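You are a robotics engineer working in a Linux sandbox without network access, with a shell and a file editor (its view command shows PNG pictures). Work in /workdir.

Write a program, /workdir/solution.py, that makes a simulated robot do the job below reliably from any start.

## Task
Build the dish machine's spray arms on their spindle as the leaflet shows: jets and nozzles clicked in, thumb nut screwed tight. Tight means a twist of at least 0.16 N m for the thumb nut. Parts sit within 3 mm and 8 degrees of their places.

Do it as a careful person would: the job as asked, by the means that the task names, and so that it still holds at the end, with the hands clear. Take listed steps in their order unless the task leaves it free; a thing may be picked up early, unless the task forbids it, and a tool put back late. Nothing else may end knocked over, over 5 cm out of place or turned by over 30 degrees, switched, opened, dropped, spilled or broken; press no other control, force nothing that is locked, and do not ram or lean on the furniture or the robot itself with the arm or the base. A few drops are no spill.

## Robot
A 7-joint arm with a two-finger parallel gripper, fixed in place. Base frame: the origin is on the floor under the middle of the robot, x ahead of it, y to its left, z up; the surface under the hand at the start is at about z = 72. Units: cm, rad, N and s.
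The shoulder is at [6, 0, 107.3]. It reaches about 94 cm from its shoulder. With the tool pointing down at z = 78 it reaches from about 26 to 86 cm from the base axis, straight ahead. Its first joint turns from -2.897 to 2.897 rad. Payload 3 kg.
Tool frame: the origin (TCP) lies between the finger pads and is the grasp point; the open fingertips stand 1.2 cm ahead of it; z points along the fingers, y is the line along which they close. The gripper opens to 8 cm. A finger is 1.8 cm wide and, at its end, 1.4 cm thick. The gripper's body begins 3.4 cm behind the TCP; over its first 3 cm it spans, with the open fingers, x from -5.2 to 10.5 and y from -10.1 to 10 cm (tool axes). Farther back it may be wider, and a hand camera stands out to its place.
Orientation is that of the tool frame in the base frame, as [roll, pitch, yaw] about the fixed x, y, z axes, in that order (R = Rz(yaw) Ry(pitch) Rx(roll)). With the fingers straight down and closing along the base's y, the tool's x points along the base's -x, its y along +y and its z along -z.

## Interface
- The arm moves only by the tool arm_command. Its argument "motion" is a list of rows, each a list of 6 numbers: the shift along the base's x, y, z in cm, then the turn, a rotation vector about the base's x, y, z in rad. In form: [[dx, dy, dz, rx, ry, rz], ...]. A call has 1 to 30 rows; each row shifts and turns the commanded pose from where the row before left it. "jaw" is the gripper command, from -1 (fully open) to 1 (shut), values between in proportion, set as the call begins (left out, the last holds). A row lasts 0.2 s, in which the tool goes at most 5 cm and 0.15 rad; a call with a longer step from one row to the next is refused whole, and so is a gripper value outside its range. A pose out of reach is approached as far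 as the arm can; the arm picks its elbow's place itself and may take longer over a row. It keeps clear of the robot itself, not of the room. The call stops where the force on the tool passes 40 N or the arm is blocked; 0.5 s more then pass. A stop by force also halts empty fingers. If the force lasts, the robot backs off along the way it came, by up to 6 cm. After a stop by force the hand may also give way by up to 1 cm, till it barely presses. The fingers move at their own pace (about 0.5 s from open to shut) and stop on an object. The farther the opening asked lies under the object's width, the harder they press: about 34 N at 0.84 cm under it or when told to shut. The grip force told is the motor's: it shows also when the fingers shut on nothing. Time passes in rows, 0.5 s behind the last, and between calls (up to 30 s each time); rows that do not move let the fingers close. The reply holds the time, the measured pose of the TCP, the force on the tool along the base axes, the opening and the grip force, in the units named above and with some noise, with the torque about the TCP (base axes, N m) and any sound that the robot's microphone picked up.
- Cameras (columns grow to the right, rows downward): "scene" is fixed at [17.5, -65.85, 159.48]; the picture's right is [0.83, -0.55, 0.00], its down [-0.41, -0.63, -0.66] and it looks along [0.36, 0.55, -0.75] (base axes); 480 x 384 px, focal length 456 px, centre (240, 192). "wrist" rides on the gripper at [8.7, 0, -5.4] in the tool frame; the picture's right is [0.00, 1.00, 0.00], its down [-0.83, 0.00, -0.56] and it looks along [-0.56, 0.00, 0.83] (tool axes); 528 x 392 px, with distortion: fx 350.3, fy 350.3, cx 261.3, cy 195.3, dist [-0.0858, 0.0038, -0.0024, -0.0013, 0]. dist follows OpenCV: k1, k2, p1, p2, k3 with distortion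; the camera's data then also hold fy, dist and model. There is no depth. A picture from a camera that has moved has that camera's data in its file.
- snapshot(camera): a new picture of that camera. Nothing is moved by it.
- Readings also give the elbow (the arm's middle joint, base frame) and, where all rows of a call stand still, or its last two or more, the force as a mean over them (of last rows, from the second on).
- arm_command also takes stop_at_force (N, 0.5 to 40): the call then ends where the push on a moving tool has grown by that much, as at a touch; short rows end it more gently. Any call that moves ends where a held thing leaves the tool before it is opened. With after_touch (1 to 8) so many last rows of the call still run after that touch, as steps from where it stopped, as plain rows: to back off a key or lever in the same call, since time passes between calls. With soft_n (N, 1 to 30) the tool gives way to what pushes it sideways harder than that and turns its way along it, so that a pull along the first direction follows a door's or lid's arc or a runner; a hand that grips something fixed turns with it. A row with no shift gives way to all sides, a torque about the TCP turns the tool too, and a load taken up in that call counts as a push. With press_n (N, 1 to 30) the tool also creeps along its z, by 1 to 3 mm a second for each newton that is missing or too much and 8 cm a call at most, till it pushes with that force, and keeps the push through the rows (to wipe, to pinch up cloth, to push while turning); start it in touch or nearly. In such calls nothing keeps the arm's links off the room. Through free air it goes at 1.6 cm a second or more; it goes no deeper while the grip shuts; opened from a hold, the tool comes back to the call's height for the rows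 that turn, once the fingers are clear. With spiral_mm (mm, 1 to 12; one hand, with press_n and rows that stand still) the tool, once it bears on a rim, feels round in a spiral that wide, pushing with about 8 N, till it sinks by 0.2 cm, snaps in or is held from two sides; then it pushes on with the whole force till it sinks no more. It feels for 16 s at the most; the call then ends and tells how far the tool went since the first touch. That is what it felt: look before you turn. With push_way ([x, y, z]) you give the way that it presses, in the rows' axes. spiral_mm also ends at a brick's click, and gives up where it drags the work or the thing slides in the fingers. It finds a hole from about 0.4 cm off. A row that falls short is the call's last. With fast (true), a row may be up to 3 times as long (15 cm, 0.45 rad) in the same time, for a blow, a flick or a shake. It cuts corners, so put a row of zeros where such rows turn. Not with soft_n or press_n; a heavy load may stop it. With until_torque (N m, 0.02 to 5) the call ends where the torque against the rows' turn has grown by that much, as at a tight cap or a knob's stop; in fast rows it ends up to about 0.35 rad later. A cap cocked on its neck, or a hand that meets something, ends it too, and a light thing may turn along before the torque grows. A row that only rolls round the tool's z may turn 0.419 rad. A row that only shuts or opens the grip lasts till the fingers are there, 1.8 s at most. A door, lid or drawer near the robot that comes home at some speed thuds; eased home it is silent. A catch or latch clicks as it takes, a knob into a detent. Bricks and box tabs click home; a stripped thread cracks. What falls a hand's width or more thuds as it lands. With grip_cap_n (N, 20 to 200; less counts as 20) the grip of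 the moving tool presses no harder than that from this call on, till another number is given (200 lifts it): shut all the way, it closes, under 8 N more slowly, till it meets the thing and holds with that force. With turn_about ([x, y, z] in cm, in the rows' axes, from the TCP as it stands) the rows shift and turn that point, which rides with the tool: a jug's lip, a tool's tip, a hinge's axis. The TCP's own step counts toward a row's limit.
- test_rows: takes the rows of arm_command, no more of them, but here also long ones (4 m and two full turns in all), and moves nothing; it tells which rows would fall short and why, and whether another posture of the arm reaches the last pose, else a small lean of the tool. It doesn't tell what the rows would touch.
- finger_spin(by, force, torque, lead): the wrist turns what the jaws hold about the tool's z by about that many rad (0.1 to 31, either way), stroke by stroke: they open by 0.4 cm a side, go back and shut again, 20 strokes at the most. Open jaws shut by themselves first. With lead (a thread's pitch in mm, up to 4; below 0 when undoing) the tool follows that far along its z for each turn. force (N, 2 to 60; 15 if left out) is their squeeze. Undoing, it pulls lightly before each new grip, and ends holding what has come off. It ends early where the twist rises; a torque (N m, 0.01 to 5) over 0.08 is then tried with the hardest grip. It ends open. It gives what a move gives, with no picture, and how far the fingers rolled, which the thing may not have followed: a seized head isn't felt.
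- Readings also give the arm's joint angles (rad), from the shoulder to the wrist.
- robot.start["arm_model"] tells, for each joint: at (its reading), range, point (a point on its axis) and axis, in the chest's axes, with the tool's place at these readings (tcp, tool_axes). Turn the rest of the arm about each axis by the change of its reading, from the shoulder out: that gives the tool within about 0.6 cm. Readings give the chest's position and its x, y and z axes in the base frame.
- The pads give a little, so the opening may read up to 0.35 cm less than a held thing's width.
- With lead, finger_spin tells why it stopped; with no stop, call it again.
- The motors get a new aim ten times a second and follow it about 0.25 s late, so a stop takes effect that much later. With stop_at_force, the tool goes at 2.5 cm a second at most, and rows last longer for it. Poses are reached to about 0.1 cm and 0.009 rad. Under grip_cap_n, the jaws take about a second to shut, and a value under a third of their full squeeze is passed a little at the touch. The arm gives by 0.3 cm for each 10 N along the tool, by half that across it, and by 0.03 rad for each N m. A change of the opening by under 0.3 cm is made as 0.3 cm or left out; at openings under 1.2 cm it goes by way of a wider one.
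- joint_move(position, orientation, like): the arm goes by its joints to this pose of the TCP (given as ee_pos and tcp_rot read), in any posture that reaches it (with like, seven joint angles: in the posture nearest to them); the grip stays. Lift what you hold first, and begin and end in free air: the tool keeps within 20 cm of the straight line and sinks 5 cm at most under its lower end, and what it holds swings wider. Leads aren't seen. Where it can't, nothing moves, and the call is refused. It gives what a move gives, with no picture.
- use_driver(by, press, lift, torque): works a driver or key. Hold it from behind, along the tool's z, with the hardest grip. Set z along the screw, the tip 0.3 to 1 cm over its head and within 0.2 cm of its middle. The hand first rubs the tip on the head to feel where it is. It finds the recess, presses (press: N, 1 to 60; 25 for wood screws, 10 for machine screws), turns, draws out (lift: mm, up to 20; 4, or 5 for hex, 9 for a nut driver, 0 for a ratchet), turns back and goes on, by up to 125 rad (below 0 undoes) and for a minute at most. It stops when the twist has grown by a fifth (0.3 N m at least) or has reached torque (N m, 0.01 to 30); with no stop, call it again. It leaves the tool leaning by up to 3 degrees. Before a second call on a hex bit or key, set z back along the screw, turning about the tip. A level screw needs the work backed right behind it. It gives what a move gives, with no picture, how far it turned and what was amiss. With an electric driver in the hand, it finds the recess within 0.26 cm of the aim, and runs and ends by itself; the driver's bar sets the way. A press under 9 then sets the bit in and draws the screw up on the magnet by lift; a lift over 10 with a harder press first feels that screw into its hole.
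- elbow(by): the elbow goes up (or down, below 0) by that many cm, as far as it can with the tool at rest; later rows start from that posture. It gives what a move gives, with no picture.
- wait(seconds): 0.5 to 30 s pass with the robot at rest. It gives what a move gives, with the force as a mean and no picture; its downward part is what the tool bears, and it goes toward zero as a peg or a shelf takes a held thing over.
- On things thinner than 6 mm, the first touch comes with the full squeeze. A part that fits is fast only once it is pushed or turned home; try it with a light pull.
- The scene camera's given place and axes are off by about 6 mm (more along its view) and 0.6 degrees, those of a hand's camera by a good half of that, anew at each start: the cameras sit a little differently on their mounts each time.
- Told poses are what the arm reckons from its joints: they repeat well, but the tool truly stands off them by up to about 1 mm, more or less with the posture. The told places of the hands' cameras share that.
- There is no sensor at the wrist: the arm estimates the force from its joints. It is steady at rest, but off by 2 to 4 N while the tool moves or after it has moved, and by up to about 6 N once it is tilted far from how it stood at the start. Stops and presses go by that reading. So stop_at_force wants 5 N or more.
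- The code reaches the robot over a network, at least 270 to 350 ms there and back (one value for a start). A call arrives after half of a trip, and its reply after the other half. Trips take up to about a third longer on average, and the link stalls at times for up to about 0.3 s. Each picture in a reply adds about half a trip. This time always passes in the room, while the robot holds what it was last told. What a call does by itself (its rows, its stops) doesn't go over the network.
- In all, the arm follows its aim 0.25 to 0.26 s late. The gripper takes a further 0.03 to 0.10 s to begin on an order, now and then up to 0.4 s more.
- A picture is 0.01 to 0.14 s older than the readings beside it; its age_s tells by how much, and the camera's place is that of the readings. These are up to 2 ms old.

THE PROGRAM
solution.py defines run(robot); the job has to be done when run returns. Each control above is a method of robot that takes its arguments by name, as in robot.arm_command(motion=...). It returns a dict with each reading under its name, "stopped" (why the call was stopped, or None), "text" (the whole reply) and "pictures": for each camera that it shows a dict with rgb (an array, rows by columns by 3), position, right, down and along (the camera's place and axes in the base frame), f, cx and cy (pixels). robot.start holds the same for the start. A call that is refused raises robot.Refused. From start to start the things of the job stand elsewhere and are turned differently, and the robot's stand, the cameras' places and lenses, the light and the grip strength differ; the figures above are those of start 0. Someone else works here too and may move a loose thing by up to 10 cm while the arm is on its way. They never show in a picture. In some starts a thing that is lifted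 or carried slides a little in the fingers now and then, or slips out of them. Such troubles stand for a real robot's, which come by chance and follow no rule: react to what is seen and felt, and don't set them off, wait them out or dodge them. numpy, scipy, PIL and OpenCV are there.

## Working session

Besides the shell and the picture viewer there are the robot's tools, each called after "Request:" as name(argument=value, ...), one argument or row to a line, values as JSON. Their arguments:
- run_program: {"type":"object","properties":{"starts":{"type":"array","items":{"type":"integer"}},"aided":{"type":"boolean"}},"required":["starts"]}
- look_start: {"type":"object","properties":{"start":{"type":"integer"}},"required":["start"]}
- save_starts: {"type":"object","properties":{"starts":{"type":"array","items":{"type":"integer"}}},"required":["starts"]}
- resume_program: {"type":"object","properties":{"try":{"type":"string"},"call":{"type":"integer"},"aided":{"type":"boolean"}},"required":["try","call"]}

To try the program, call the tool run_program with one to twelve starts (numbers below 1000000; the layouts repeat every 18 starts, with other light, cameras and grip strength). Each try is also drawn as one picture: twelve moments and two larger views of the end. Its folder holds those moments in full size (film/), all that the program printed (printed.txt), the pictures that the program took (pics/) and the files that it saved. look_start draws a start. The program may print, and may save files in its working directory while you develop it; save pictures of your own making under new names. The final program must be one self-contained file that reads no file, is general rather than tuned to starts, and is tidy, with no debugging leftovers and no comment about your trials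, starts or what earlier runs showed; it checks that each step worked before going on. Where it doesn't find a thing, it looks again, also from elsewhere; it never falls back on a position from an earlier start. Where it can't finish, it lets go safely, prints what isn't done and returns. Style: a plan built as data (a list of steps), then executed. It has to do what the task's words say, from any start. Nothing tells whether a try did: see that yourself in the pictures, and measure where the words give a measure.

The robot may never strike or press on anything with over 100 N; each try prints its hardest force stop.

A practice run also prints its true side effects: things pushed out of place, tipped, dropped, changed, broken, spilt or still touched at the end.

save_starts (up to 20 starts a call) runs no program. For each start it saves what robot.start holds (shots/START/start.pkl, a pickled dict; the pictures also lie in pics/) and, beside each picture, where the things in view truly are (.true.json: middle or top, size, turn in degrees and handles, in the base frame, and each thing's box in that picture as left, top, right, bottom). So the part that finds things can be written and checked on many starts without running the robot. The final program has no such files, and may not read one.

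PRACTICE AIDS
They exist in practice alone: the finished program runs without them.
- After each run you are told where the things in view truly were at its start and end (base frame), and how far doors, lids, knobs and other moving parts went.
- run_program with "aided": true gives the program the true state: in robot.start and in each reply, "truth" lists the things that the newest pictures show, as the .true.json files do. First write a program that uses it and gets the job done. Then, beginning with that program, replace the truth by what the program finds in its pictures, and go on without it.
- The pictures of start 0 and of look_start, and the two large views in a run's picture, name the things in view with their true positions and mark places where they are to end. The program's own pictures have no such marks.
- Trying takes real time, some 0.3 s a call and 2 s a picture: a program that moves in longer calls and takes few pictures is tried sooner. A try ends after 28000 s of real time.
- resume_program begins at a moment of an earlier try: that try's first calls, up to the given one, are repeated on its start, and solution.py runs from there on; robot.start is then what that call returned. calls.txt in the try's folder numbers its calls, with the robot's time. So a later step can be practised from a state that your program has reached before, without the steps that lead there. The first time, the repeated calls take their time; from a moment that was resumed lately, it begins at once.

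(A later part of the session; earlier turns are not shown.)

```bash
cd /workdir; sed -n 484,563p solution.py; sed -n 614,645p solution.py; sed -n 700,964p solution.py
```

```text
def edge_score(views, shape, T):
    """The share of a shape's edges that the pictures show, from 0 to 1."""
    found = []
    for view in views:
        _, pixels, normals, _ = view.contour(shape, inv(view.camera) @ T)
        if len(pixels) > 3:
            offsets, contrast = view.search(pixels, normals, 2)
            found.extend(ramp(contrast, 3, 10) * np.exp(-(offsets / 1.3) ** 2))
    return sum(found) / (len(found) + 5)


def paint_score(views, shape, T, colour):
    """How well a shape's silhouette and the patch of its colour cover each other, from 0 to 1."""
    ticks = np.linspace(-1.15, 1.15, 28) * shape.reach
    grid = np.stack(np.meshgrid(ticks, ticks), -1).reshape(-1, 2)
    grid, both, either = grid[norm(grid, axis=1) < ticks[-1]], 0, 1
    for view in views:
        local = inv(view.camera) @ T
        middle = apply(local, shape.middle)
        sideways = unit(np.cross(middle, Y))
        points = middle + grid @ np.array([sideways, unit(np.cross(middle, sideways))])
        pixels = view.pixels(points)
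        seen = view.frames(pixels) & ~view.behind_fingers(points)
        inside = shape.holds(apply(inv(local), points[:, None] + unit(points)[:, None] * ticks[2:-2, None])).any(1)
        paint = lookup(view.layer(colour), pixels)
        both, either = both + (inside * paint)[seen].sum(), either + np.maximum(inside, paint)[seen].sum()
    return both / either


def bore_score(views, T):
    """How clearly the nut shows a dark hole in a plain face, from 0 to 1."""
    scores, around = [], np.array([level(k * math.pi / 8) for k in range(16)])
    for view in views:
        facing = unit(apply(inv(T), view.camera[:3, 3]))[2]
        if abs(facing) > 0.4:
            hole, face = [lookup(view.light, view.project(apply(T, radius * around + Z * height)))
                          for radius, height in ([(0.2, 1.6), (1.1, 1.6)] if facing > 0 else [(0.2, 0), (1.35, 0.4)])]
            scores.append(ramp(np.median(face) - hole.mean(), 0.05, 0.3) * ramp(face.std(), 0.25, 0.1))
    return sum(scores) / (len(scores) + 0.3)


def agreement(views, shape, T, colour):
    """How well the pictures bear out a shape at a pose, from 0 to 1."""
    edges = edge_score(views, shape, T)
    if shape is NUT:
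        return 0.75 * edges + 0.25 * bore_score(views, T)
    return edges if colour == "grey" else (edges + paint_score(views, shape, T, colour)) / 2


ROUGH = [(0.9, True), (0.6, True), (0.35, True)]
FINE = [(0.25, False), (0.15, False), (0.08, False), (0.06, False)]


def fit(views, shape, T, slack, passes, colour=None, pivot=None):
    """The pose near T that suits the pictures; slack is for a shift and a turn in base axes."""
    pivot = apply(T, shape.middle if pivot is None else pivot)
    sights = [(view, shape, lambda x, back=inv(view.camera): back @ nudged(T, x, pivot)) for view in views]
    return nudged(T, adjust(sights, slack, passes, colour), pivot)


def fit_held(view, shape, hold):
    """How a part lies between the pads, as (score, pose in the tool): as it did before, unless it clearly slid.

    One picture tells little about depth, so the part is taken to slide along the fingers or across the line of sight.
    """
    pivot = apply(hold, Z * np.mean(shape.band))
    slide = Z if abs(hold[2, 2]) > 0.7 else unit(np.cross(pivot - view.eye.mount[:3, 3], -Y))
    axes = np.c_[np.cross(Y, slide), Y, slide]

    def refined(start, shift, turn, passes):
        def moved(x):
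            return nudged(start, np.r_[axes @ x[:3], x[3:]], pivot)
        slack = [0.03, 0.02, shift, 0.01, turn, 0.1 if shape.sockets else 0.01]
        found = moved(adjust([(view, shape, lambda x: inv(view.eye.mount) @ moved(x))], slack, passes))
        return edge_score([view], shape, view.tool @ found), found
    kept = refined(hold, 0.08, 0.03, FINE)
    slid = max((refined(nudged(hold, np.r_[slide * shift, Y * turn], pivot), 0.3, 0.2, [(0.35, False)] + FINE)
                for shift in (0, 0.4, -0.4, 0.8) for turn in (0, 0.25, -0.25)), key=FIRST)
    return slid if slid[0] > kept[0] + 0.12 else kept


@dataclass(eq=False)
class Thing:
    kind: str
    at: np.ndarray
    score: float = 0.0
    fitted: bool = False
    host: "Thing" = None
    rest: float = TABLE
    studied: bool = False

    @property
    def shape(self):
        return KINDS[self.kind][0]

    @property
    def colour(self):
        return KINDS[self.kind][1]

    @property
    def middle(self):
        return apply(self.at, self.shape.middle)

    @property
    def small(self):
        return self.shape.reach < 3

    @property
    def heading(self):
        return bearing(self.at[:3, 0])




def guesses(shape):
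    """The ways in which a small part may have come to rest."""
    tilts = (0, 40, 90) if shape.two_faced else (0, 45, 90, 135, 180)
    return [tipped(k * math.pi / 4, tilt * DEG) for tilt in tilts for k in range(8 if tilt % 180 else 1)]


def underside(shape, T):
    return apply(T, shape.skin)[:, 2].min()


def at_rest(shape, T, floor=TABLE):
    """The pose of rest on a flat top that is nearest to T."""
    tilt = 90 * DEG if shape in (JET, NOZZLE) else round(tilt_of(T) / (90 * DEG)) * 90 * DEG
    hinge = level(bearing(T[:3, 2]) + math.pi / 2)
    T = nudged(T, np.r_[0, 0, 0, hinge * (tilt - tilt_of(T))], apply(T, shape.middle))
    return shifted(T, Z * (floor - underside(shape, T)))


class World:
    """The things that have been found, and the part of the table that is known to be bare."""

    SURE, CLEAR = 0.45, 0.66

    def __init__(self):
        self.things = []
        self.bare = np.zeros((0, 2))
        self.last_seen, self.refuted = None, []

    def all(self, kind):
        return [thing for thing in self.things if thing.kind == kind]

    def one(self, kind):
        return self.all(kind)[0]

    def loose(self, kind):
        return [thing for thing in self.all(kind) if not thing.fitted]

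    def fitted(self):
        return [thing for thing in self.things if thing.fitted]

    def movable(self):
        return [thing for thing in self.things if thing.shape.band and not thing.fitted]

    def lose(self, thing, near):
        self.things.remove(thing)
        self.refuted.append(thing.middle)
        self.last_seen = np.r_[near[:2], TABLE]

    def arms(self):
        return [thing for thing in self.fitted() if thing.shape.sockets]

    def riders(self, arm):
        return [thing for thing in self.things if thing.host is arm]

    def stance(self, arm, heading, side=0):
        """The pose of a fitted arm: level, or with one end tipped down as far as the play of its hub allows."""
        tip = nudged(np.eye(4), np.r_[0, 0, 0, Y * TIPPING * side], arm.shape.pivot * (side, 1, 1))
        return pose((*self.one("spindle").at[:2, 3], arm.rest), spin(Z * heading)) @ tip

    def place(self, thing, at):
        """Notes a thing's new pose, and that of the parts fitted to it."""
        change = at @ inv(thing.at)
        for rider in self.riders(thing) + [thing]:
            rider.at = change @ rider.at

    @contextlib.contextmanager
    def supposing(self, moves):
        """For a while, takes things to be at other poses."""
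        before = [(thing, thing.at) for thing in self.things]
        try:
            for thing, at in moves:
                self.place(thing, at)
            yield
        finally:
            for thing, at in before:
                thing.at = at

    def missing(self):
        return [kind for kind, (_, _, count) in KINDS.items() if len(self.all(kind)) < count]

    def over(self, height):
        """The fitted things that begin above a height."""
        return [thing for thing in self.fitted() if thing.at[2, 3] > height + 0.1]

    def ground(self, xy, under):
        """The height of what a part at these places rests on: the table, a rack or an arm that is low enough."""
        height = np.full(xy.shape[:-1], TABLE)
        for thing in self.all("rack") + self.arms():
            top = thing.rest + (thing.shape.seat or thing.shape.high[2])
            local = (xy - thing.at[:2, 3]) @ thing.at[:2, :2]
            height[(abs(local) < thing.shape.high[:2]).all(-1) & (height < top) & (top < under)] = top
        return height

    def read(self, views, small=True):
        """Adds what is still missing and shows in these pictures, on the table or else on a fitted arm."""
        for kind in self.missing():
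            if KINDS[kind][0].reach > 3:
                self._find_large(views, kind)
        for storey in [TABLE] + [arm.rest for arm in self.arms()]:
            kinds = [kind for kind in self.missing() if KINDS[kind][0].reach < 3]
            if small and kinds:
                canvas = Canvas(views, lambda xy: self.ground(xy, storey + 3) + 1.0)
                for kind in kinds:
                    self._find_small(canvas, kind, storey)

    def _find_large(self, views, kind):
        shape, colour, count = KINDS[kind]
        flat, top, headings = shape, shape.seat or shape.high[2], np.arange(0, 180, 4) * DEG
        if kind == "spindle":
            top, headings = 0.5, [0]
        elif kind == "leaflet":
            if not self.all("spindle"):
                return
            flat, top = LEAFLET_FOOT, 0.5
            headings = bearing(self.one("spindle").middle) + np.arange(-60, 61, 3) * DEG
        canvas = Canvas(views, TABLE + top)
        while len(self.all(kind)) < count:
            image, _ = canvas.layer(colour, [thing for thing in self.things if not thing.small])
            score, at = canvas.stencil_match(image, flat, math.ceil(flat.high[:2].max()) + 4, headings)
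            at = fit(views, shape, at, [1, 1, 0.05, 0.002, 0.002, 0.1], ROUGH[:2] + FINE, colour)
            thing = Thing(kind, at, edge_score(views, shape, at))
            if score < 0.45 or thing.score < 0.4:
                return
            self.things.append(thing)

    def _find_small(self, canvas, kind, storey):
        shape, colour, count = KINDS[kind]
        tall = self.all("leaflet") + self.over(storey)
        arms = self.all("wash arm") + self.all("rinse arm")
        image, _ = canvas.layer(colour, self.things if kind == "nut" else tall + arms * (kind == "spacer"))
        blur = 0.45 * shape.high[0] / canvas.CELL
        seeds = list(canvas.peaks(cv2.GaussianBlur(image, (0, 0), blur), 0.2, shape.high[0])[:24])
        if kind == "nut":
            holes, _ = canvas.layer("hole", tall + arms + [thing for thing in self.things if thing.small])
            seeds += list(canvas.peaks(cv2.GaussianBlur(holes, (0, 0), 1.2), 0.12, 1.5)[:24])
        found = [self.identify(canvas.views, kind, seed) for seed in seeds
                 if seed[2] > storey and self.on_table(seed, 1.0)]
        for thing in sorted(filter(None, found), key=lambda thing: -thing.score):
            apart = all(norm(other.middle - thing.middle) > 1.3 for other in self.things)
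            lenient = kind == "nut" and all(norm(point - thing.middle) > 3 for point in self.refuted)
            if apart and thing.score > (0.3 if lenient else self.SURE) and len(self.all(kind)) < count:
                self.things.append(thing)

    def map_table(self, views):
        """Adds the largest bare patch that these pictures show to what is known of the table."""
        if not views:
            return
        canvas = Canvas(views, TABLE)
        image, _ = canvas.layer("table")
        bare = cv2.erode((image > 0.5).astype("u1"), np.ones((5, 5)))
        count, labels, stats, _ = cv2.connectedComponentsWithStats(bare)
        if count > 1:
            main = labels == 1 + stats[1:, cv2.CC_STAT_AREA].argmax()
            self.bare = np.vstack([self.bare, canvas.points[::4, ::4, :2][main[::4, ::4]]])
            self.rim = cv2.convexHull(self.bare.astype("f4"))

    def on_table(self, point, margin):
        return cv2.pointPolygonTest(self.rim, (float(point[0]), float(point[1])), True) > margin

    def ends(self):
        """Planes (normal, offset) that fence off all beyond the ends of the table as far as it has been seen."""
        _, (width, depth), degrees = cv2.minAreaRect(self.rim)
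        normals = np.array([level((degrees + 90 * (depth > width) + end + doubt) * DEG)
                            for end in (0, 180) for doubt in (-6, -3, 0, 3, 6)])
        return np.c_[normals, 1 - (self.rim[:, 0] @ normals[:, :2].T).max(0)]

    def in_sight(self, thing, views):
        """Whether any of the pictures has a free view of a loose thing's place."""
        return not thing.small or bool(nearest_views(self.unhidden(thing, views), thing.middle))

    def unhidden(self, thing, views):
        """The pictures with the fitted things blanked out that may hide a loose thing."""
        return [view.without(self.over(underside(thing.shape, thing.at) - 0.7)) for view in views]

    def recognise(self, thing, views):
        """Sets a loose thing's pose by new pictures; False if they don't show it where it was."""
        views = self.unhidden(thing, views)
        if thing.small:
            found = self.identify(views, thing.kind, thing.middle, thing.at)
        else:
            at = fit(views, thing.shape, thing.at, [1, 1, 0.1, 0.01, 0.01, 0.1], ROUGH[1:] + FINE, thing.colour)
            found = Thing(thing.kind, at, edge_score(views, thing.shape, at))
        if found is None or found.score < self.SURE or norm(found.middle - thing.middle) > 2.5:
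            return False
        thing.at, thing.score = found.at, found.score
        return True

    def follow_arms(self, views, held=()):
        """Finds how the fitted arms, which spin freely and can tip a little, stand now."""
        for arm in sorted(self.arms(), key=lambda thing: -thing.rest):
            showing = [view.without(held) for view in views if view.overlooks(arm.shape, arm.at)]
            arm.score = 0.0
            if showing:
                self._follow_arm(arm, showing)

    def _follow_arm(self, arm, views):
        clear = [view.without(self.over(arm.at[2, 3])) for view in views]

        def refined(headings):
            fits = [fit(clear, arm.shape, self.stance(arm, heading, side), [0.1, 0.1, 0.08, 0.006, 0.006, 0.1],
                        [(0.5, False)] + FINE) for heading in headings for side in (0, 1, -1)]
            return [(edge_score(clear, arm.shape, at) - 0.5 * tilt_of(at), at) for at in fits]

        def filled(at):
            return sum(paint_score(views, rider.shape, at @ inv(arm.at) @ rider.at, rider.colour)
                       for rider in self.riders(arm))
        arm.score, at = max(refined([arm.heading]), key=FIRST)
        if arm.score < 0.5:
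            headings = [heading for heading in arm.heading + np.arange(-90, 90, 2) * DEG
                        if any(view.overlooks(arm.shape, self.stance(arm, heading)) for view in views)]
            headings.sort(key=lambda heading: -edge_score(views, arm.shape, self.stance(arm, heading)))
            arm.score, at = max([(arm.score + 0.08, at)] + refined(headings[:4]), key=FIRST)
        if norm(turn_between(arm.at, at)) > 20 * DEG and filled(at @ HALF_TURN) > filled(at) + 0.4:
            at = at @ HALF_TURN
        if arm.score > 0.35:
            self.place(arm, at)

    def follow_stem(self, part, reach, views, clicked):
        """Finds how a part stands in a socket: how deep, and leaning which way. False if it isn't surely there."""
        arm, end = part.host, part.shape.low * Z
        views = [view.without([rider for rider in self.riders(arm) if rider is not part]) for view in views]
        leans = [0 * X] + [level(k * math.pi / 3) * 9 * DEG for k in range(6)]
        stances = [(0.35, lean) for lean in leans] + [(depth, 0 * X) for depth in (0.0, 0.15, 0.6, -end[2])]
        found = []
        for depth, lean in stances:
            start = arm.at @ pose((reach, 0, arm.shape.seat - depth), spin(lean)) @ pose(-end)
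            at = fit(views, part.shape, start, [0.03, 0.03, 0.1, 0.06, 0.06, 1e-3], ROUGH[2:] + FINE, part.colour,
                     pivot=end)
            found.append((agreement(views, part.shape, at, part.colour) + 0.12 * (clicked and depth == -end[2]), at))
        part.score, at = max(found, key=FIRST)
        if part.score > self.SURE:
            part.at = at
        if len(views) < 2 or part.score < self.SURE:
            return part.score > self.CLEAR
        loose = self.identify(views, part.kind, part.middle)
        return loose is None or loose.score < part.score + 0.15

    def identify(self, views, kind, seed, known=None):
        """The best pose of a small part near the seed, out of all the ways it may lie."""
        shape, colour, _ = KINDS[kind]
        views = nearest_views(views, seed)
        if not views:
            return None
        paint = None if kind == "nut" else colour
        rough = [(reach, bool(paint)) for reach, _ in ROUGH]
        floor = self.ground(seed[None, :2], seed[2])[0]
        starts = [] if known is None else [known]
        for axes in guesses(shape):
            T = pose(seed - axes @ shape.middle, axes)
            starts.append(shifted(T, Z * (floor - underside(shape, T))))
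        lift = 0.8 if len(views) > 1 else 0.1

        def best(poses, turn, passes, count):
            poses = [fit(views, shape, T, [1, 1, lift, turn, turn, 0.4], passes, paint) for T in poses]
            scored = [Thing(kind, T, agreement(views, shape, T, colour)) for T in poses
                      if underside(shape, T) > TABLE - 0.6]
            return sorted(scored, key=lambda thing: -thing.score)[:count]
        likely = best(starts, 0.05, rough + FINE[:1], 4)
        return next(iter(best([thing.at for thing in likely], 0.2, FINE, 1)), None)


# --------------------------------------------------------------------- arm
```

```bash
cd /workdir; sed -n 1705,2140p solution.py
```

```text
SWEEPS = [[(48, -27), (48, 0), (48, 27), (68, 24), (68, 0), (68, -24)],
          [(66, -48), (44, -54), (36, -18), (36, 18), (44, 54), (66, 48), (76, 14), (76, -14)]]
HOSTS = {"red jet": "wash arm", "blue jet": "wash arm", "nozzle": "rinse arm"}
# The kinds of part that are fetched while one arm, or both, stand on the spindle.
LATER = {"red jet": 1, "blue jet": 1, "spacer": 1, "rinse arm": 1, "nozzle": 2, "washer": 2, "nut": 2}
FEELERS = [0 * X] + [0.14 * level(k * 60 * DEG) for k in (0, 3, 1, 4, 2, 5)]
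DITHER = (0, 0, 0.12, -0.12)
# Where a stem that slides along an arm stops on its way over a socket, as distances outward from its middle.
SLIDE = (0.2, 0.12, 0.05, -0.02, -0.09, -0.16, -0.25, 0.1, -0.1, 0)
PRELOAD, ENTERED = 0.2, 0.15
TOUCH_N, IN_GRIP_N, FLAT_N = 6, 27, 33
LEAD_MM, TIGHT_NM = 1.25, 0.3
TRIES = 8


class Job:
    """The steps of the work. Each checks its result and raises Hitch if it has to be tried again."""

    def __init__(self, robot):
        self.hand, self.world = Hand(robot), World()
        self.planner = Planner(self.hand, self.world)
        scene = robot.start["pictures"]["scene"]
        eye, along = np.array(scene["position"]), np.array(scene["along"])
        self.ahead = bearing(eye + along * (TABLE - eye[2]) / along[2])
        self.held = self.standing = None
        self.top = TABLE + BOSS
        self.heading = 0.0
        self.ghosts = []
        self.searches = self.misses = 0

    @property
    def axis(self):
        return self.world.one("spindle").at[:3, 3]

    def on_spindle(self, height, heading=0.0):
        return pose((*self.axis[:2], height), spin(Z * heading))

    def to_come(self, kind):
        """The arms as they are to stand on the spindle when a part of this kind is fetched."""
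        return self.ghosts[:LATER.get(kind, 0)]

    def nearest(self, parts):
        return min(parts, key=lambda part: norm(part.middle - self.hand.aim[:3, 3]))

    def move(self, goal):
        if self.held:
            self.hand.travel(goal, self.planner.obstacles(self.held.part), (self.held.part.shape, self.held.hold))
        else:
            self.hand.travel(goal, self.planner.obstacles() if len(self.world.bare) else None)

    # Looking

    def views_from(self, tools):
        """Pictures from those of the poses that the hand can get to."""
        views = []
        for tool in tools:
            with contextlib.suppress(Hitch):
                self.move(tool)
                self.hand.open(OPEN)
                views.append(self.hand.look())
        return views

    def views_of(self, points, distance):
        self.free_hand()
        views = []
        for point in points:
            tool = self.planner.viewpoint(point, distance, views)
            views += self.views_from([] if tool is None else [tool])
        return views

    def sweep(self, places):
        """Pictures from high over the table; each search has them from a little elsewhere."""
        self.free_hand()
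        aside = 9 * math.sin(2.4 * self.searches)
        headings = [self.ahead + (degrees + aside) * DEG for _, degrees in places]
        return self.views_from([pose(reach * level(heading) + Z * (TABLE + 32), hand_axes(heading, -15 * DEG))
                                for (reach, _), heading in zip(places, headings)])

    def survey(self):
        """Finds the camera's true place on the hand, the table and all things on it."""
        world, eye = self.world, self.hand.eye
        if not len(world.bare):
            views = self.sweep(SWEEPS[0])
            if not views:
                raise Hitch("the hand does not get over the table")
            calibrate(eye, views)
            for view in views:
                view.layers.clear()
            world.map_table(views)
            world.read(views, small=False)
            true_up(eye, views, [thing for thing in world.things if thing.kind != "leaflet"])
            world.read(views)
        self.search()

    def search(self):
        """Looks for what is missing: where it was last seen, round there, then all over the table."""
        world, last = self.world, self.world.last_seen
        rounds = [] if last is None else [[last, last], [last + 15 * level(k * math.pi / 2) for k in range(4)]]
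        for points in rounds:
            if world.missing():
                self._read(self.views_of(points, 33))
        for places in SWEEPS:
            if world.missing():
                self.searches += 1
                self._read(self.sweep(places))
        if world.missing():
            raise Hitch("not found: " + ", ".join(world.missing()))

    def _read(self, views):
        if views:
            self.world.map_table(views)
            if self.world.arms():
                self.world.follow_arms(views)
            self.world.read(views)

    def study(self, part):
        """Looks at a loose part closely from several sides."""
        views = self.views_of([part.middle] * 3, 20 if part.small else 28)
        self.world.map_table(views)
        self.recognise(part, views)
        part.studied = True

    def recognise(self, part, views):
        if not self.world.recognise(part, views):
            self.world.lose(part, part.middle)
            raise Hitch(f"the {part.kind} is not where it was")

    def measure_spindle(self):
        """Finds the spindle's axis exactly, and from its bolts the heading that the wash arm is to have."""
        spindle = self.world.one("spindle")
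        views = self.views_of([self.axis + 5 * Z] * 2, 24)
        views = [view.without([thing for thing in self.world.things if thing.small]) for view in views]
        spindle.at = fit(views, SPINDLE, spindle.at, [0.5, 0.5, 0.02, 1e-3, 1e-3, 1e-3], FINE)
        if edge_score(views, SPINDLE, spindle.at) < 0.4:
            raise Hitch("the spindle does not show clearly")
        upright = bearing(self.world.one("leaflet").at[:3, 1])
        self.heading = max(upright + np.arange(-44, 45) * DEG,
                           key=lambda heading: edge_score(views, BOLTS, self.on_spindle(TABLE, heading)))
        spindle.at = self.on_spindle(TABLE, self.heading)

    # Taking and laying down

    def plan_grip(self, part, to_fit, near=None):
        grip = to_fit and self.planner.grip(part, True, near=near)
        return grip or self.planner.grip(part, False, near=near)

    def uncover(self, part):
        """Turns the arms, if that lets the fingers get at a part."""
        world = self.world
        arms, across = world.arms(), bearing(part.middle - self.axis) + math.pi / 2
        if not arms or norm((part.middle - self.axis)[:2]) > 32:
            return
        for headings in itertools.product(*[[arm.heading, *(across + np.array([0, 25, -25, 50, -50]) * DEG)]
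                                            for arm in arms]):
            with world.supposing([(arm, self.on_spindle(arm.rest, heading)) for arm, heading in zip(arms, headings)]):
                grip = self.planner.grip(part, False)
            if grip:
                return self.set_arms(headings, 6 * DEG)

    def clear_round(self, part):
        """Makes room for the fingers round a part: takes another part away, or else pushes them apart."""
        planner = self.planner
        near = sorted(self.world.movable(), key=lambda other: norm(other.middle - part.middle))[:6]
        for other in near[1:]:
            if planner.grip(part, False, without=[other]) and planner.grip(other, False):
                self.take(other, to_fit=False)
                return self.lay()
        for other in near:
            way = other.small and norm(other.middle - part.middle) < 5 and planner.shoving(other)
            if way:
                self.shove(*way)
                raise Hitch(f"the {part.kind} lay too close to other things, and they had to be pushed apart")

    def shove(self, start, end):
        """Draws the shut fingers over the table, and finds the parts again that lay in their way."""
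        hand, world = self.hand, self.world
        self.move(shifted(start, 4 * Z))
        hand.open(0)
        if hand.feel(start, 8):
            hand.feel(end, 8)
            hand.line(shifted(hand.aim, 0.5 * unit((start - end)[:3, 3])))
        hand.rise(6)
        track = np.linspace(start[:3, 3], end[:3, 3], 10)
        for thing in world.movable():
            if thing.small and norm(track - thing.middle, axis=1).min() < 5:
                world.lose(thing, end[:3, 3])
        self.search()

    def take(self, part, to_fit=True):
        """Picks a part up: so that it can be fitted if that is asked and possible, else just to move it."""
        hand = self.hand
        grip = self.plan_grip(part, to_fit)
        if grip is None:
            self.uncover(part)
            grip = self.plan_grip(part, to_fit)
        if not part.studied and (grip is None or grip.cost > 4 or part.shape is NUT):
            self.study(part)
            grip = self.plan_grip(part, to_fit)
        if grip is None:
            part.studied = False
            self.clear_round(part)
            grip = self.plan_grip(part, to_fit)
        views = []
        for lift in (10, 3.5, 3.5, 3.5):
            if grip is None:
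                raise Hitch(f"there is no way to grip the {part.kind}")
            if not hand.reaches(shifted(grip.tool, Z * lift)):
                continue
            hand.open(min(grip.opening, hand.opening))
            self.move(shifted(grip.tool, Z * lift))
            hand.open(grip.opening)
            views.append(hand.look())
            self.world.follow_arms(views[-1:])
            if self.world.in_sight(part, views):
                self.recognise(part, views)
            before, grip = grip.tool, self.plan_grip(part, to_fit, grip.tool)
            if grip and lift < 5 and norm(turn_between(before, grip.tool)) < 0.3:
                break
        else:
            raise Hitch(f"no grip on the {part.kind} holds good on a closer look")
        self.close_on(grip)
        hand.rise(5, 1.0)
        self.look_at_hold()

    def close_on(self, grip):
        hand, part = self.hand, grip.part
        joints = hand.chain.approach(grip.tool[None], hand.joints[None], 10)[0]
        if self.planner.obstacles().forearm(hand.chain.forearms(joints)[0]) < 0.5:
            raise Hitch(f"the forearm has no room on the way to the {part.kind}")
        hand.open(grip.opening)
        hand.line(shifted(grip.tool, Z * 3))
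        hand.aim = hand.measured
        if not hand.feel(grip.tool, 8) and hand.measured[2, 3] > grip.tool[2, 3] + 0.25:
            part.studied = False
            raise Hitch(f"the fingers met something on their way to the {part.kind}")
        hand.open(0)
        if not 0.6 * min(grip.width, part.shape.width) < hand.gap < grip.width + 0.4:
            hand.open(grip.opening)
            self.world.lose(part, part.middle)
            raise Hitch(f"the fingers did not close on the {part.kind} as they should")
        grip.hold = shifted(grip.hold, apply(inv(hand.measured), grip.tool[:3, 3]) * (1, 0, 1))
        self.held, self.misses = grip, 0

    def check_hold(self):
        if self.hand.gap < 0.2:
            part, self.held = self.held.part, None
            self.world.lose(part, self.hand.measured[:3, 3])
            raise Hitch(f"the {part.kind} has slipped out of the fingers")

    def look_at_hold(self):
        """Measures how the part lies in the fingers now; gives the picture and the part as it shows there."""
        view = self.hand.look()
        self.check_hold()
        held, shape = self.held, self.held.part.shape
        holds = [held.hold, upended(NUT, held.hold)] if shape is NUT else [held.hold]
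        held.part.score, held.hold = max((fit_held(view, shape, hold) for hold in holds), key=FIRST)
        return view, Thing(held.part.kind, view.tool @ held.hold)

    def holds_well(self):
        """Whether the held part lies in the fingers so that it can be fitted."""
        shape, hold = self.held.part.shape, self.held.hold
        return (abs(hold[1, 2]) < 0.1 and abs(self.hand.gap - shape.width) < 0.45 and self.misses < 4
                and fitting_cost(shape, hold, lenient=0.2)[0] < np.inf)

    def let_go(self, play=1.2):
        self.hand.open(max(self.held.width, self.hand.gap) + play)
        self.held = None

    def lay(self):
        """Lays the held part on a bare place of the table, from where it is easy to fit."""
        hand, held = self.hand, self.held
        part, extra = held.part, self.to_come(held.part.kind)
        tool = self.planner.spot(held, extra)
        tool = self.planner.spot(held, extra, choosy=False) if tool is None else tool
        if tool is None:
            raise Hitch(f"there is no place to lay the {part.kind}")
        self.move(shifted(tool, Z * 4))
        self.look_at_hold()
        tool = pose((*tool[:2, 3], 0), spin(Z * bearing(np.cross(tool[:3, 1], Z)))) @ laying(part.shape, held.hold)[1]
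        hand.line(shifted(tool, Z * 2))
        hand.feel(tool, 6, 0.2)
        self.check_hold()
        part.at, part.studied = at_rest(part.shape, hand.measured @ held.hold), False
        self.let_go()
        hand.rise(6)

    def free_hand(self):
        if self.held:
            self.lay()

    def fetch(self, kind):
        """Gets a part of a kind into the hand so that it can be fitted, by way of the table if need be."""
        for _ in range(5):
            if self.held and self.held.part.kind == kind and self.holds_well():
                return self.held
            self.free_hand()
            if not self.world.loose(kind):
                self.search()
            self.take(self.nearest(self.world.loose(kind)))
        raise Hitch(f"the {kind} does not come to lie so that it can be fitted")

    def make_room(self):
        """Picks the headings at which the arms are filled, and moves the parts away that they would cover."""
        self.ghosts, stubborn = self.ghosts or self.planner.working_arms(), []
        for kind in LATER:
            for _ in range(2 + 2 * KINDS[kind][2]):
                self.free_hand()
                self.search()
                covered = [part for part in self.world.loose(kind)
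                           if norm((part.middle - self.axis)[:2]) < 32 and stubborn.count(part) < 2
                           and self.planner.grip(part, True, self.to_come(kind)) is None]
                if not covered:
                    break
                part = self.nearest(covered)
                try:
                    self.take(part, to_fit=False)
                except Hitch as hitch:
                    self.recover(hitch)
                    stubborn.append(part)
        self.free_hand()

    # Turning the arms

    def set_arms(self, headings, within):
        """Turns the fitted arms, the lower one first, till they stand at these headings."""
        arms = self.world.arms()
        for _ in range(8):
            self.world.follow_arms(self.views_of([self.axis + 8 * Z], 32))
            turns = [(arm, wrap(heading - arm.heading, math.pi)) for arm, heading in zip(arms, headings)]
            turns = [(arm, turn) for arm, turn in turns if abs(turn) > within]
            if not turns:
                return
            options = [(arm, angle) for arm, turn in turns
                       for angle in (turn, turn - math.copysign(math.pi, turn), turn / 2)]
            for arm, angle in options + [(arms[-1], math.pi / 4), (arms[-1], -math.pi / 4)]:
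                way = self.planner.turning(arm, angle)
                if way:
                    self.turn(arm, angle, way)
                    break
        raise Hitch("the arms do not come to their headings")

    def turn(self, arm, angle, way):
        hand, bar = self.hand, arm.shape.bar
        hand.open(bar + 1.6)
        self.move(shifted(way[0], 5 * Z))
        if not hand.feel(way[0], 8):
            raise Hitch(f"the fingers met something on their way to the {arm.kind}")
        hand.open(bar + 0.3)
        hand.glide(way[1:] + way[-1:] * 3)
        hand.open(bar + 1.6)
        self.world.place(arm, arm.at @ pose(axes=spin(Z * angle)))
        hand.rise(8)

    def cross_arms(self, within=3 * DEG):
        """Turns the arms to the headings that the leaflet shows."""
        self.set_arms([self.heading, self.heading + math.pi / 2], within)

    # Fitting

    def over_tip(self, spins=ROUND, heading=0.0):
        """Brings the held part just over the spindle's tip; gives the pose at which it meets the tip."""
        hand, held, spindle = self.hand, self.held, self.world.one("spindle")
        seat = self.on_spindle(TABLE + TIP - 0.5, heading)
        tool = self.planner.threading(held, seat, spins)
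        tool = self.planner.threading(held, seat) if tool is None else tool
        if tool is None:
            self.lay()
            raise Hitch(f"the {held.part.kind} can't be brought over the spindle as it is held")
        self.move(shifted(tool, Z * 2.7))
        view, shown = self.look_at_hold()
        if not self.holds_well():
            raise Hitch(f"the {held.part.kind} has slid in the fingers")
        views = [view.without([shown] + self.world.fitted())]
        at = fit(views, SPINDLE, spindle.at, [0.03, 0.03, 0.02, 1e-3, 1e-3, 1e-3], FINE[1:])
        tool = aligned(tool, held.hold, shifted(at, Z * TIP))
        hand.line(shifted(tool, Z * 1.2), 1.0)
        hand.creep(shifted(tool, Z * 0.5))
        hand.aim = hand.measured
        return tool

    def feel_in(self, tool, depth, enough):
        """Lowers the held part by depth, feeling round where it catches; False unless it sinks by enough."""
        hand = self.hand
        for aside in FEELERS:
            start = shifted(tool, aside)
            if aside.any():
                hand.creep(shifted(start, Z * min(0.3, hand.measured[2, 3] + 0.25 - tool[2, 3])))
            hand.feel(shifted(start, -depth * Z), 8, 0.2)
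            self.check_hold()
            if hand.measured[2, 3] < tool[2, 3] - enough:
                return True
        return False

    def thread(self, kind):
        """Gets a ring or an arm onto the stack and sees that it sits there."""
        if not any(part.fitted for part in self.world.all(kind)):
            self.slip_on(kind)
        part = self.world.one(kind)
        self.hand.open(OPEN)
        if not self.shows(part):
            self.world.lose(part, self.axis)
            raise Hitch(f"the {kind} does not show in its place")
        self.top += part.shape.high[2]

    def slip_on(self, kind):
        """Fetches a ring or an arm, slips it over the spindle and lets it down."""
        hand, held = self.hand, self.fetch(kind)
        part = held.part
        ghosts = [ghost for ghost in self.ghosts if ghost.kind == kind]
        tool = self.over_tip((0, math.pi), ghosts[0].heading) if ghosts else self.over_tip()
        obstacles = self.planner.obstacles(part)
        depth = TABLE + TIP - self.top
        depth = next((down - 0.1 for down in np.arange(1.6, depth, 0.1)
                      if obstacles.body(shifted(tool, -down * Z)) < 0.3
                      or obstacles.fingers(shifted(tool, -down * Z), held.width + 1) < 0.05), depth)
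        if not self.feel_in(tool, depth, min(depth - 0.25, TIP - SHOULDER + 0.5)):
            hand.line(shifted(tool, 1.5 * Z))
            self.misses += 2
            raise Hitch(f"the {kind} caught on the spindle")
        seat = self.on_spindle(self.top, bearing((hand.measured @ held.hold)[:3, 0]))
        self.let_go()
        part.at, part.rest, part.fitted = seat, self.top, True
        hand.line(shifted(tool, 3 * Z))

    def shows(self, part):
        """Whether a fitted part is seen in its place, from here or else from two other sides."""
        return self.sits(part, [self.hand.look()]) or self.sits(part, self.views_of([part.middle] * 2, 20))

    def sits(self, part, views):
        self.world.follow_arms(views)
        views = [view.without(self.world.over(part.at[2, 3])) for view in views]
        at = fit(views, part.shape, part.at, [0.1, 0.1, 0.15, 0.03, 0.03, 0.02], FINE)
        part.score = agreement(views, part.shape, at, part.colour)
        return part.score > 0.33 and norm((at - part.at)[:3, 3]) < 0.3

    def plug(self, kind, reach):
```

```bash
cd /workdir; sed -n 2140,2412p solution.py
```

```text
    def plug(self, kind, reach):
        """Clicks a jet or a nozzle into the socket at this reach along its arm."""
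        arm = self.world.one(HOSTS[kind])
        if self.standing is None:
            self.set_in(kind, arm, reach)
        part = self.standing
        if not self.clicked_in(part, reach):
            self.press_home(part, reach)
        part.at, self.standing = arm.at @ pose((reach, 0, arm.shape.seat)), None

    def set_in(self, kind, arm, reach):
        """Fetches a part, sets its stem into a socket and pushes it in."""
        hand = self.hand
        if self.planner.reaches(arm, reach) == np.inf:
            self.set_arms([ghost.heading for ghost in self.ghosts], 4 * DEG)
        part = self.fetch(kind).part
        tool = self.over_socket(arm, reach)
        hand.snapped = False
        depth = self.slide_in(tool, arm, reach)
        self.check_hold()
        if not hand.snapped and not (ENTERED < depth < 0.05 - part.shape.low[2] and self.at_socket(arm, reach)):
            hand.aim = hand.measured
            hand.line(shifted(hand.aim, Z * (tool[2, 3] + 1.0 - hand.aim[2, 3])), 0.3)
            self.misses += 1
            raise Hitch(f"the {kind} missed its socket")
        self.push_in(arm, reach)
        hand.line(shifted(hand.aim, Z * (tool[2, 3] + 2.2 - hand.aim[2, 3])), 0.5)
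        hand.line(hovering(tool, 2.6))

    def push_in(self, arm, reach):
        """Pushes the held part into its socket as hard as the grip allows, and lets go of it gently."""
        hand, part = self.hand, self.held.part
        if not hand.snapped:
            self.right_stem(arm, reach)
        hand.bear_down(IN_GRIP_N)
        hand.bear_down(TOUCH_N)
        self.check_hold()
        level_arm, tipped_arm = (self.world.stance(arm, arm.heading, side) for side in (0, np.sign(reach)))
        hand.aim = hand.measured
        hand.follow(steps_between(hand.aim, level_arm @ inv(tipped_arm) @ hand.aim, 0.15, 0.02))
        self.let_go(0.8)
        part.host, part.fitted, self.standing = arm, True, part
        part.at = arm.at @ pose((reach, 0, arm.shape.seat + (0 if hand.snapped else 0.4)))

    def slide_in(self, tool, arm, reach):
        """Stands the stem on the bar, which keeps the arm from spinning away, and slides it into the socket.

        Gives how far the stem has sunk below the face of the bar.
        """
        hand, pushed = self.hand, self.world.stance(arm, arm.heading, np.sign(reach))
        start, outward = landing(tool, arm, reach), pushed[:3, 0] * np.sign(reach)
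        beside = (landing(mouth(arm, reach), arm, reach) - mouth(arm, reach))[:3, 3] @ outward
        tipping = apply(pushed - arm.at, np.array([reach, 0, arm.shape.seat]))
        start = shifted(start, outward * (tipping @ level(bearing(outward))))
        hand.line(shifted(start, Z * 1.3), 1.5)
        for up in (0.9, 0.6):
            hand.creep(shifted(start, Z * up))
        hand.aim = hand.measured
        hand.tare()
        hand.feel(shifted(start, Z * (tipping[2] - 0.8)), TOUCH_N, 0.1)
        if abs((hand.measured - start)[2, 3] - tipping[2]) > 0.6:
            return np.inf
        face = shifted(start, Z * (hand.measured - start)[2, 3] - beside * outward)
        hand.follow([shifted(face, beside * outward - PRELOAD * Z)] * 2)
        for offset in SLIDE:
            hand.follow(steps_between(hand.aim, shifted(face, offset * outward - PRELOAD * Z), 0.1))
            if (hand.measured - hand.aim)[2, 3] < 0.03:
                break
        hand.feel(shifted(hand.aim, -1.2 * Z), 7, 0.1)
        return (face - hand.measured)[2, 3]

    def at_socket(self, arm, reach):
        """False if a picture shows that the held part has pivoted, or that its stem is not at the socket."""
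        pitch = hand_pitch(self.held.hold)
        view, shown = self.look_at_hold()
        self.world.follow_arms([view], [shown])
        off = norm((apply(shown.at, shown.shape.low * Z) - mouth(arm, reach)[:3, 3])[:2])
        return abs(hand_pitch(self.held.hold) - pitch) < 10 * DEG and (arm.score < 0.5 or off < 0.5)

    def right_stem(self, arm, reach):
        """Turns the held part about the end of its stem into line with the socket."""
        hand, held = self.hand, self.held
        hand.aim, end = hand.measured, held.hold @ pose(held.part.shape.low * Z)
        goal = aligned(hand.aim, end, pose((hand.aim @ end)[:3, 3], mouth(arm, reach)[:3, :3]))
        hand.follow(steps_between(hand.aim, goal, 0.1, 0.025) + [goal])

    def press_home(self, part, reach):
        """Presses a part that stands in its socket home with the tips of the shut fingers."""
        hand, arm, tips = self.hand, part.host, part.shape.high[2] + 1.2
        for up in (4.0, 1.6):
            self.move(shifted(self.above(part, mouth(arm, reach), tips, 0, arm.at[:3, 1]), Z * up))
            hand.open(0)
            if self.clicked_in(part, reach):
                return
        hand.snapped = False
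        if norm(part.at[:3, 2] - arm.at[:3, 2]) > (7 if self.misses % 2 else 11) * DEG:
            self.straighten(part, reach)
            if self.clicked_in(part, reach):
                return
        tool = self.above(part, mouth(arm, reach), tips, 0, hand.aim[:3, 1])
        self.move(shifted(tool, Z * 1.0))
        hand.creep(shifted(tool, Z * 0.6))
        hand.tare()
        hand.feel(shifted(tool, -2.2 * Z), TOUCH_N, 0.1)
        hand.bear_down(FLAT_N)
        pressed = hand.push > FLAT_N - 4
        hand.bear_down(TOUCH_N)
        hand.aim = hand.measured
        hand.line(shifted(hand.aim, Z * (tool[2, 3] + 1.6 - hand.aim[2, 3])), 0.4)
        if not self.clicked_in(part, reach, pressed and self.misses > 1):
            self.misses += 1
            raise Hitch(f"the {part.kind} did not click in")

    def straighten(self, part, reach):
        """Takes hold of a part just as it leans in its socket, and pushes it in straight."""
        hand, opening = self.hand, part.shape.width + 1.4
        tool = self.above(part, part.at, 1.3, opening, unit(np.cross(part.at[:3, 2], Z)))
        self.move(shifted(tool, Z * 3))
        hand.open(opening)
        hand.creep(shifted(tool, Z * 2))
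        hand.feel(tool, 8)
        hand.tare()
        hand.open(part.shape.width + 0.3)
        hand.open(0)
        self.held, self.standing = Grip(part, tool, inv(hand.measured) @ part.at, part.shape.width), None
        part.host, part.fitted, arm = None, False, part.host
        hand.bear_down(TOUCH_N)
        self.push_in(arm, reach)
        hand.line(shifted(hand.aim, Z * 3), 0.5)
        hand.open(0)

    def above(self, part, frame, height, gap, across):
        tool = self.planner.above(part, frame[:3, :3], height, gap, across)
        if tool is None:
            raise Hitch(f"the fingers have no room over the {part.kind}")
        return tool

    def clicked_in(self, part, reach, pressed=False):
        """Looks how a part stands in its socket. It is home if it snapped and sits low, or lies flush once pressed."""
        world, views, snapped = self.world, [self.hand.look()], self.hand.snapped
        world.follow_arms(views)
        if not world.follow_stem(part, reach, views, snapped):
            views = self.views_of([part.middle] * 2, 18)
            world.follow_arms(views)
            if not world.follow_stem(part, reach, views, snapped):
                self.standing = None
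                world.lose(part, part.middle)
                raise Hitch(f"the {part.kind} has fallen out of its socket")
        proud = (inv(part.host.at) @ part.at)[2, 3] - part.host.shape.seat
        return proud < 0.45 if snapped else pressed and proud < 0.1

    def over_socket(self, arm, reach):
        """Brings the held part near a socket and looks at both; gives the pose at which the stem meets the mouth."""
        held, world = self.held, self.world
        for up in (HIGHER, 0, 0, 0):
            found = self.planner.plugging(held, arm, reach)
            if found is None:
                self.set_arms([ghost.heading for ghost in self.ghosts], 4 * DEG)
                raise Hitch(f"the socket for the {held.part.kind} is out of reach")
            planned, tool = mouth(arm, reach), found[1]
            self.move(shifted(hovering(tool), Z * up))
            view, shown = self.look_at_hold()
            world.follow_arms([view], [shown])
            if not self.holds_well():
                raise Hitch(f"the {held.part.kind} has slid in the fingers")
            if up == 0 and norm((mouth(arm, reach) - planned)[:3, 3]) < 0.6:
                break
        views = [view.without([shown] + world.riders(arm))]
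        guess = arm.at @ pose((reach, 0, arm.shape.seat))
        seen = fit(views, arm.shape.socket, guess, [0.1, 0.1, 0.002, 1e-3, 1e-3, 5e-3], FINE)
        dither = DITHER[self.misses % len(DITHER)] * arm.at[:3, 1]
        target = shifted(mouth(arm, reach), (seen - guess)[:3, 3] + dither)
        return aligned(tool, held.hold @ pose(held.part.shape.low * Z), target)

    def screw(self):
        """Starts the nut on the thread and turns it tight."""
        hand, headings = self.hand, np.array([arm.heading for arm in self.world.arms()])
        self.fetch("nut")
        if abs(wrap(headings - [arm.heading for arm in self.world.arms()], math.pi)).max() > 5 * DEG:
            self.cross_arms()
        grip = self.fetch("nut")
        part, tool = grip.part, self.over_tip()
        if not self.feel_in(tool, 0.9, 0.15):
            hand.line(shifted(tool, 1.5 * Z))
            self.misses += 2
            raise Hitch("the nut caught on the spindle's tip")
        tight = "torque asked" in self.spin_nut(31, TIGHT_NM, LEAD_MM)
        self.held, tool = None, hand.aim
        part.at, part.fitted = self.on_spindle(self.top), True
        hand.follow(steps_between(tool, shifted(tool, 4 * Z), 2.0) + [shifted(tool, 4 * Z)] * 2)
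        hand.open(OPEN)
        if not (tight and self.shows(part)):
            self.unscrew(grip, tool)
            raise Hitch("the nut did not run down tight")

    def spin_nut(self, by, torque, lead):
        """Turns the nut on and on till something stops that; gives the reason."""
        stops = (self.hand.turn_nut(by, torque, lead) for _ in range(5))
        return next(filter(None, stops), "")

    def unscrew(self, grip, tool):
        """Takes a nut that has not run down properly off the spindle again."""
        hand = self.hand
        self.move(shifted(tool, 3 * Z))
        hand.open(grip.opening)
        hand.feel(tool, 8)
        self.spin_nut(-31, 2 * TIGHT_NM, -LEAD_MM)
        hand.open(0)
        self.held, grip.part.fitted = grip, False
        if not hand.feel(shifted(hand.aim, 3 * Z), 12):
            self.let_go()
            self.world.lose(grip.part, self.axis)

    # Trying again

    def attempt(self, action, *arguments):
        """Tries a step till it has worked; False if it still hasn't after many tries."""
        for failures in range(TRIES):
            self.planner.unrest = 0.5 * max(0, failures - 1)
            try:
                action(self, *arguments)
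                return True
            except (Hitch, ValueError) as hitch:
                self.recover(hitch)
        return False

    def recover(self, hitch):
        """Tells of a hitch and gets the hand clear."""
        print(f"Hitch: {hitch}")
        hand = self.hand
        hand.aim = hand.measured
        with contextlib.suppress(Hitch):
            if self.held:
                self.check_hold()
        with contextlib.suppress(Hitch):
            if hand.aim[2, 3] < TABLE + 25:
                hand.rise(4)


PLAN = [
    ("find the parts", Job.survey),
    ("measure the spindle", Job.measure_spindle),
    ("clear the space round the spindle", Job.make_room),
    ("bearing on the spindle", Job.thread, "bearing"),
    ("wash arm on the spindle", Job.thread, "wash arm"),
    ("first blue jet in an inner socket", Job.plug, "blue jet", 6.5),
    ("first red jet in an outer socket", Job.plug, "red jet", -12.5),
    ("second red jet in an outer socket", Job.plug, "red jet", 12.5),
    ("second blue jet in an inner socket", Job.plug, "blue jet", -6.5),
    ("spacer on the spindle", Job.thread, "spacer"),
    ("rinse arm on the spindle", Job.thread, "rinse arm"),
    ("first nozzle in the rinse arm", Job.plug, "nozzle", 5.5),
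    ("second nozzle in the rinse arm", Job.plug, "nozzle", -11.0),
    ("third nozzle in the rinse arm", Job.plug, "nozzle", 11.0),
    ("fourth nozzle in the rinse arm", Job.plug, "nozzle", -5.5),
    ("washer on the spindle", Job.thread, "washer"),
    ("arms crossed", Job.cross_arms),
    ("thumb nut screwed tight", Job.screw),
    ("arms still crossed", Job.cross_arms, 6 * DEG),
]


def run(robot):
    job = Job(robot)
    for index, (_, *step) in enumerate(PLAN):
        if not job.attempt(*step):
            job.attempt(Job.free_hand)
            print("Not done: " + "; ".join(name for name, *_ in PLAN[index:]))
            return
    print("The spray arms are built.")
```

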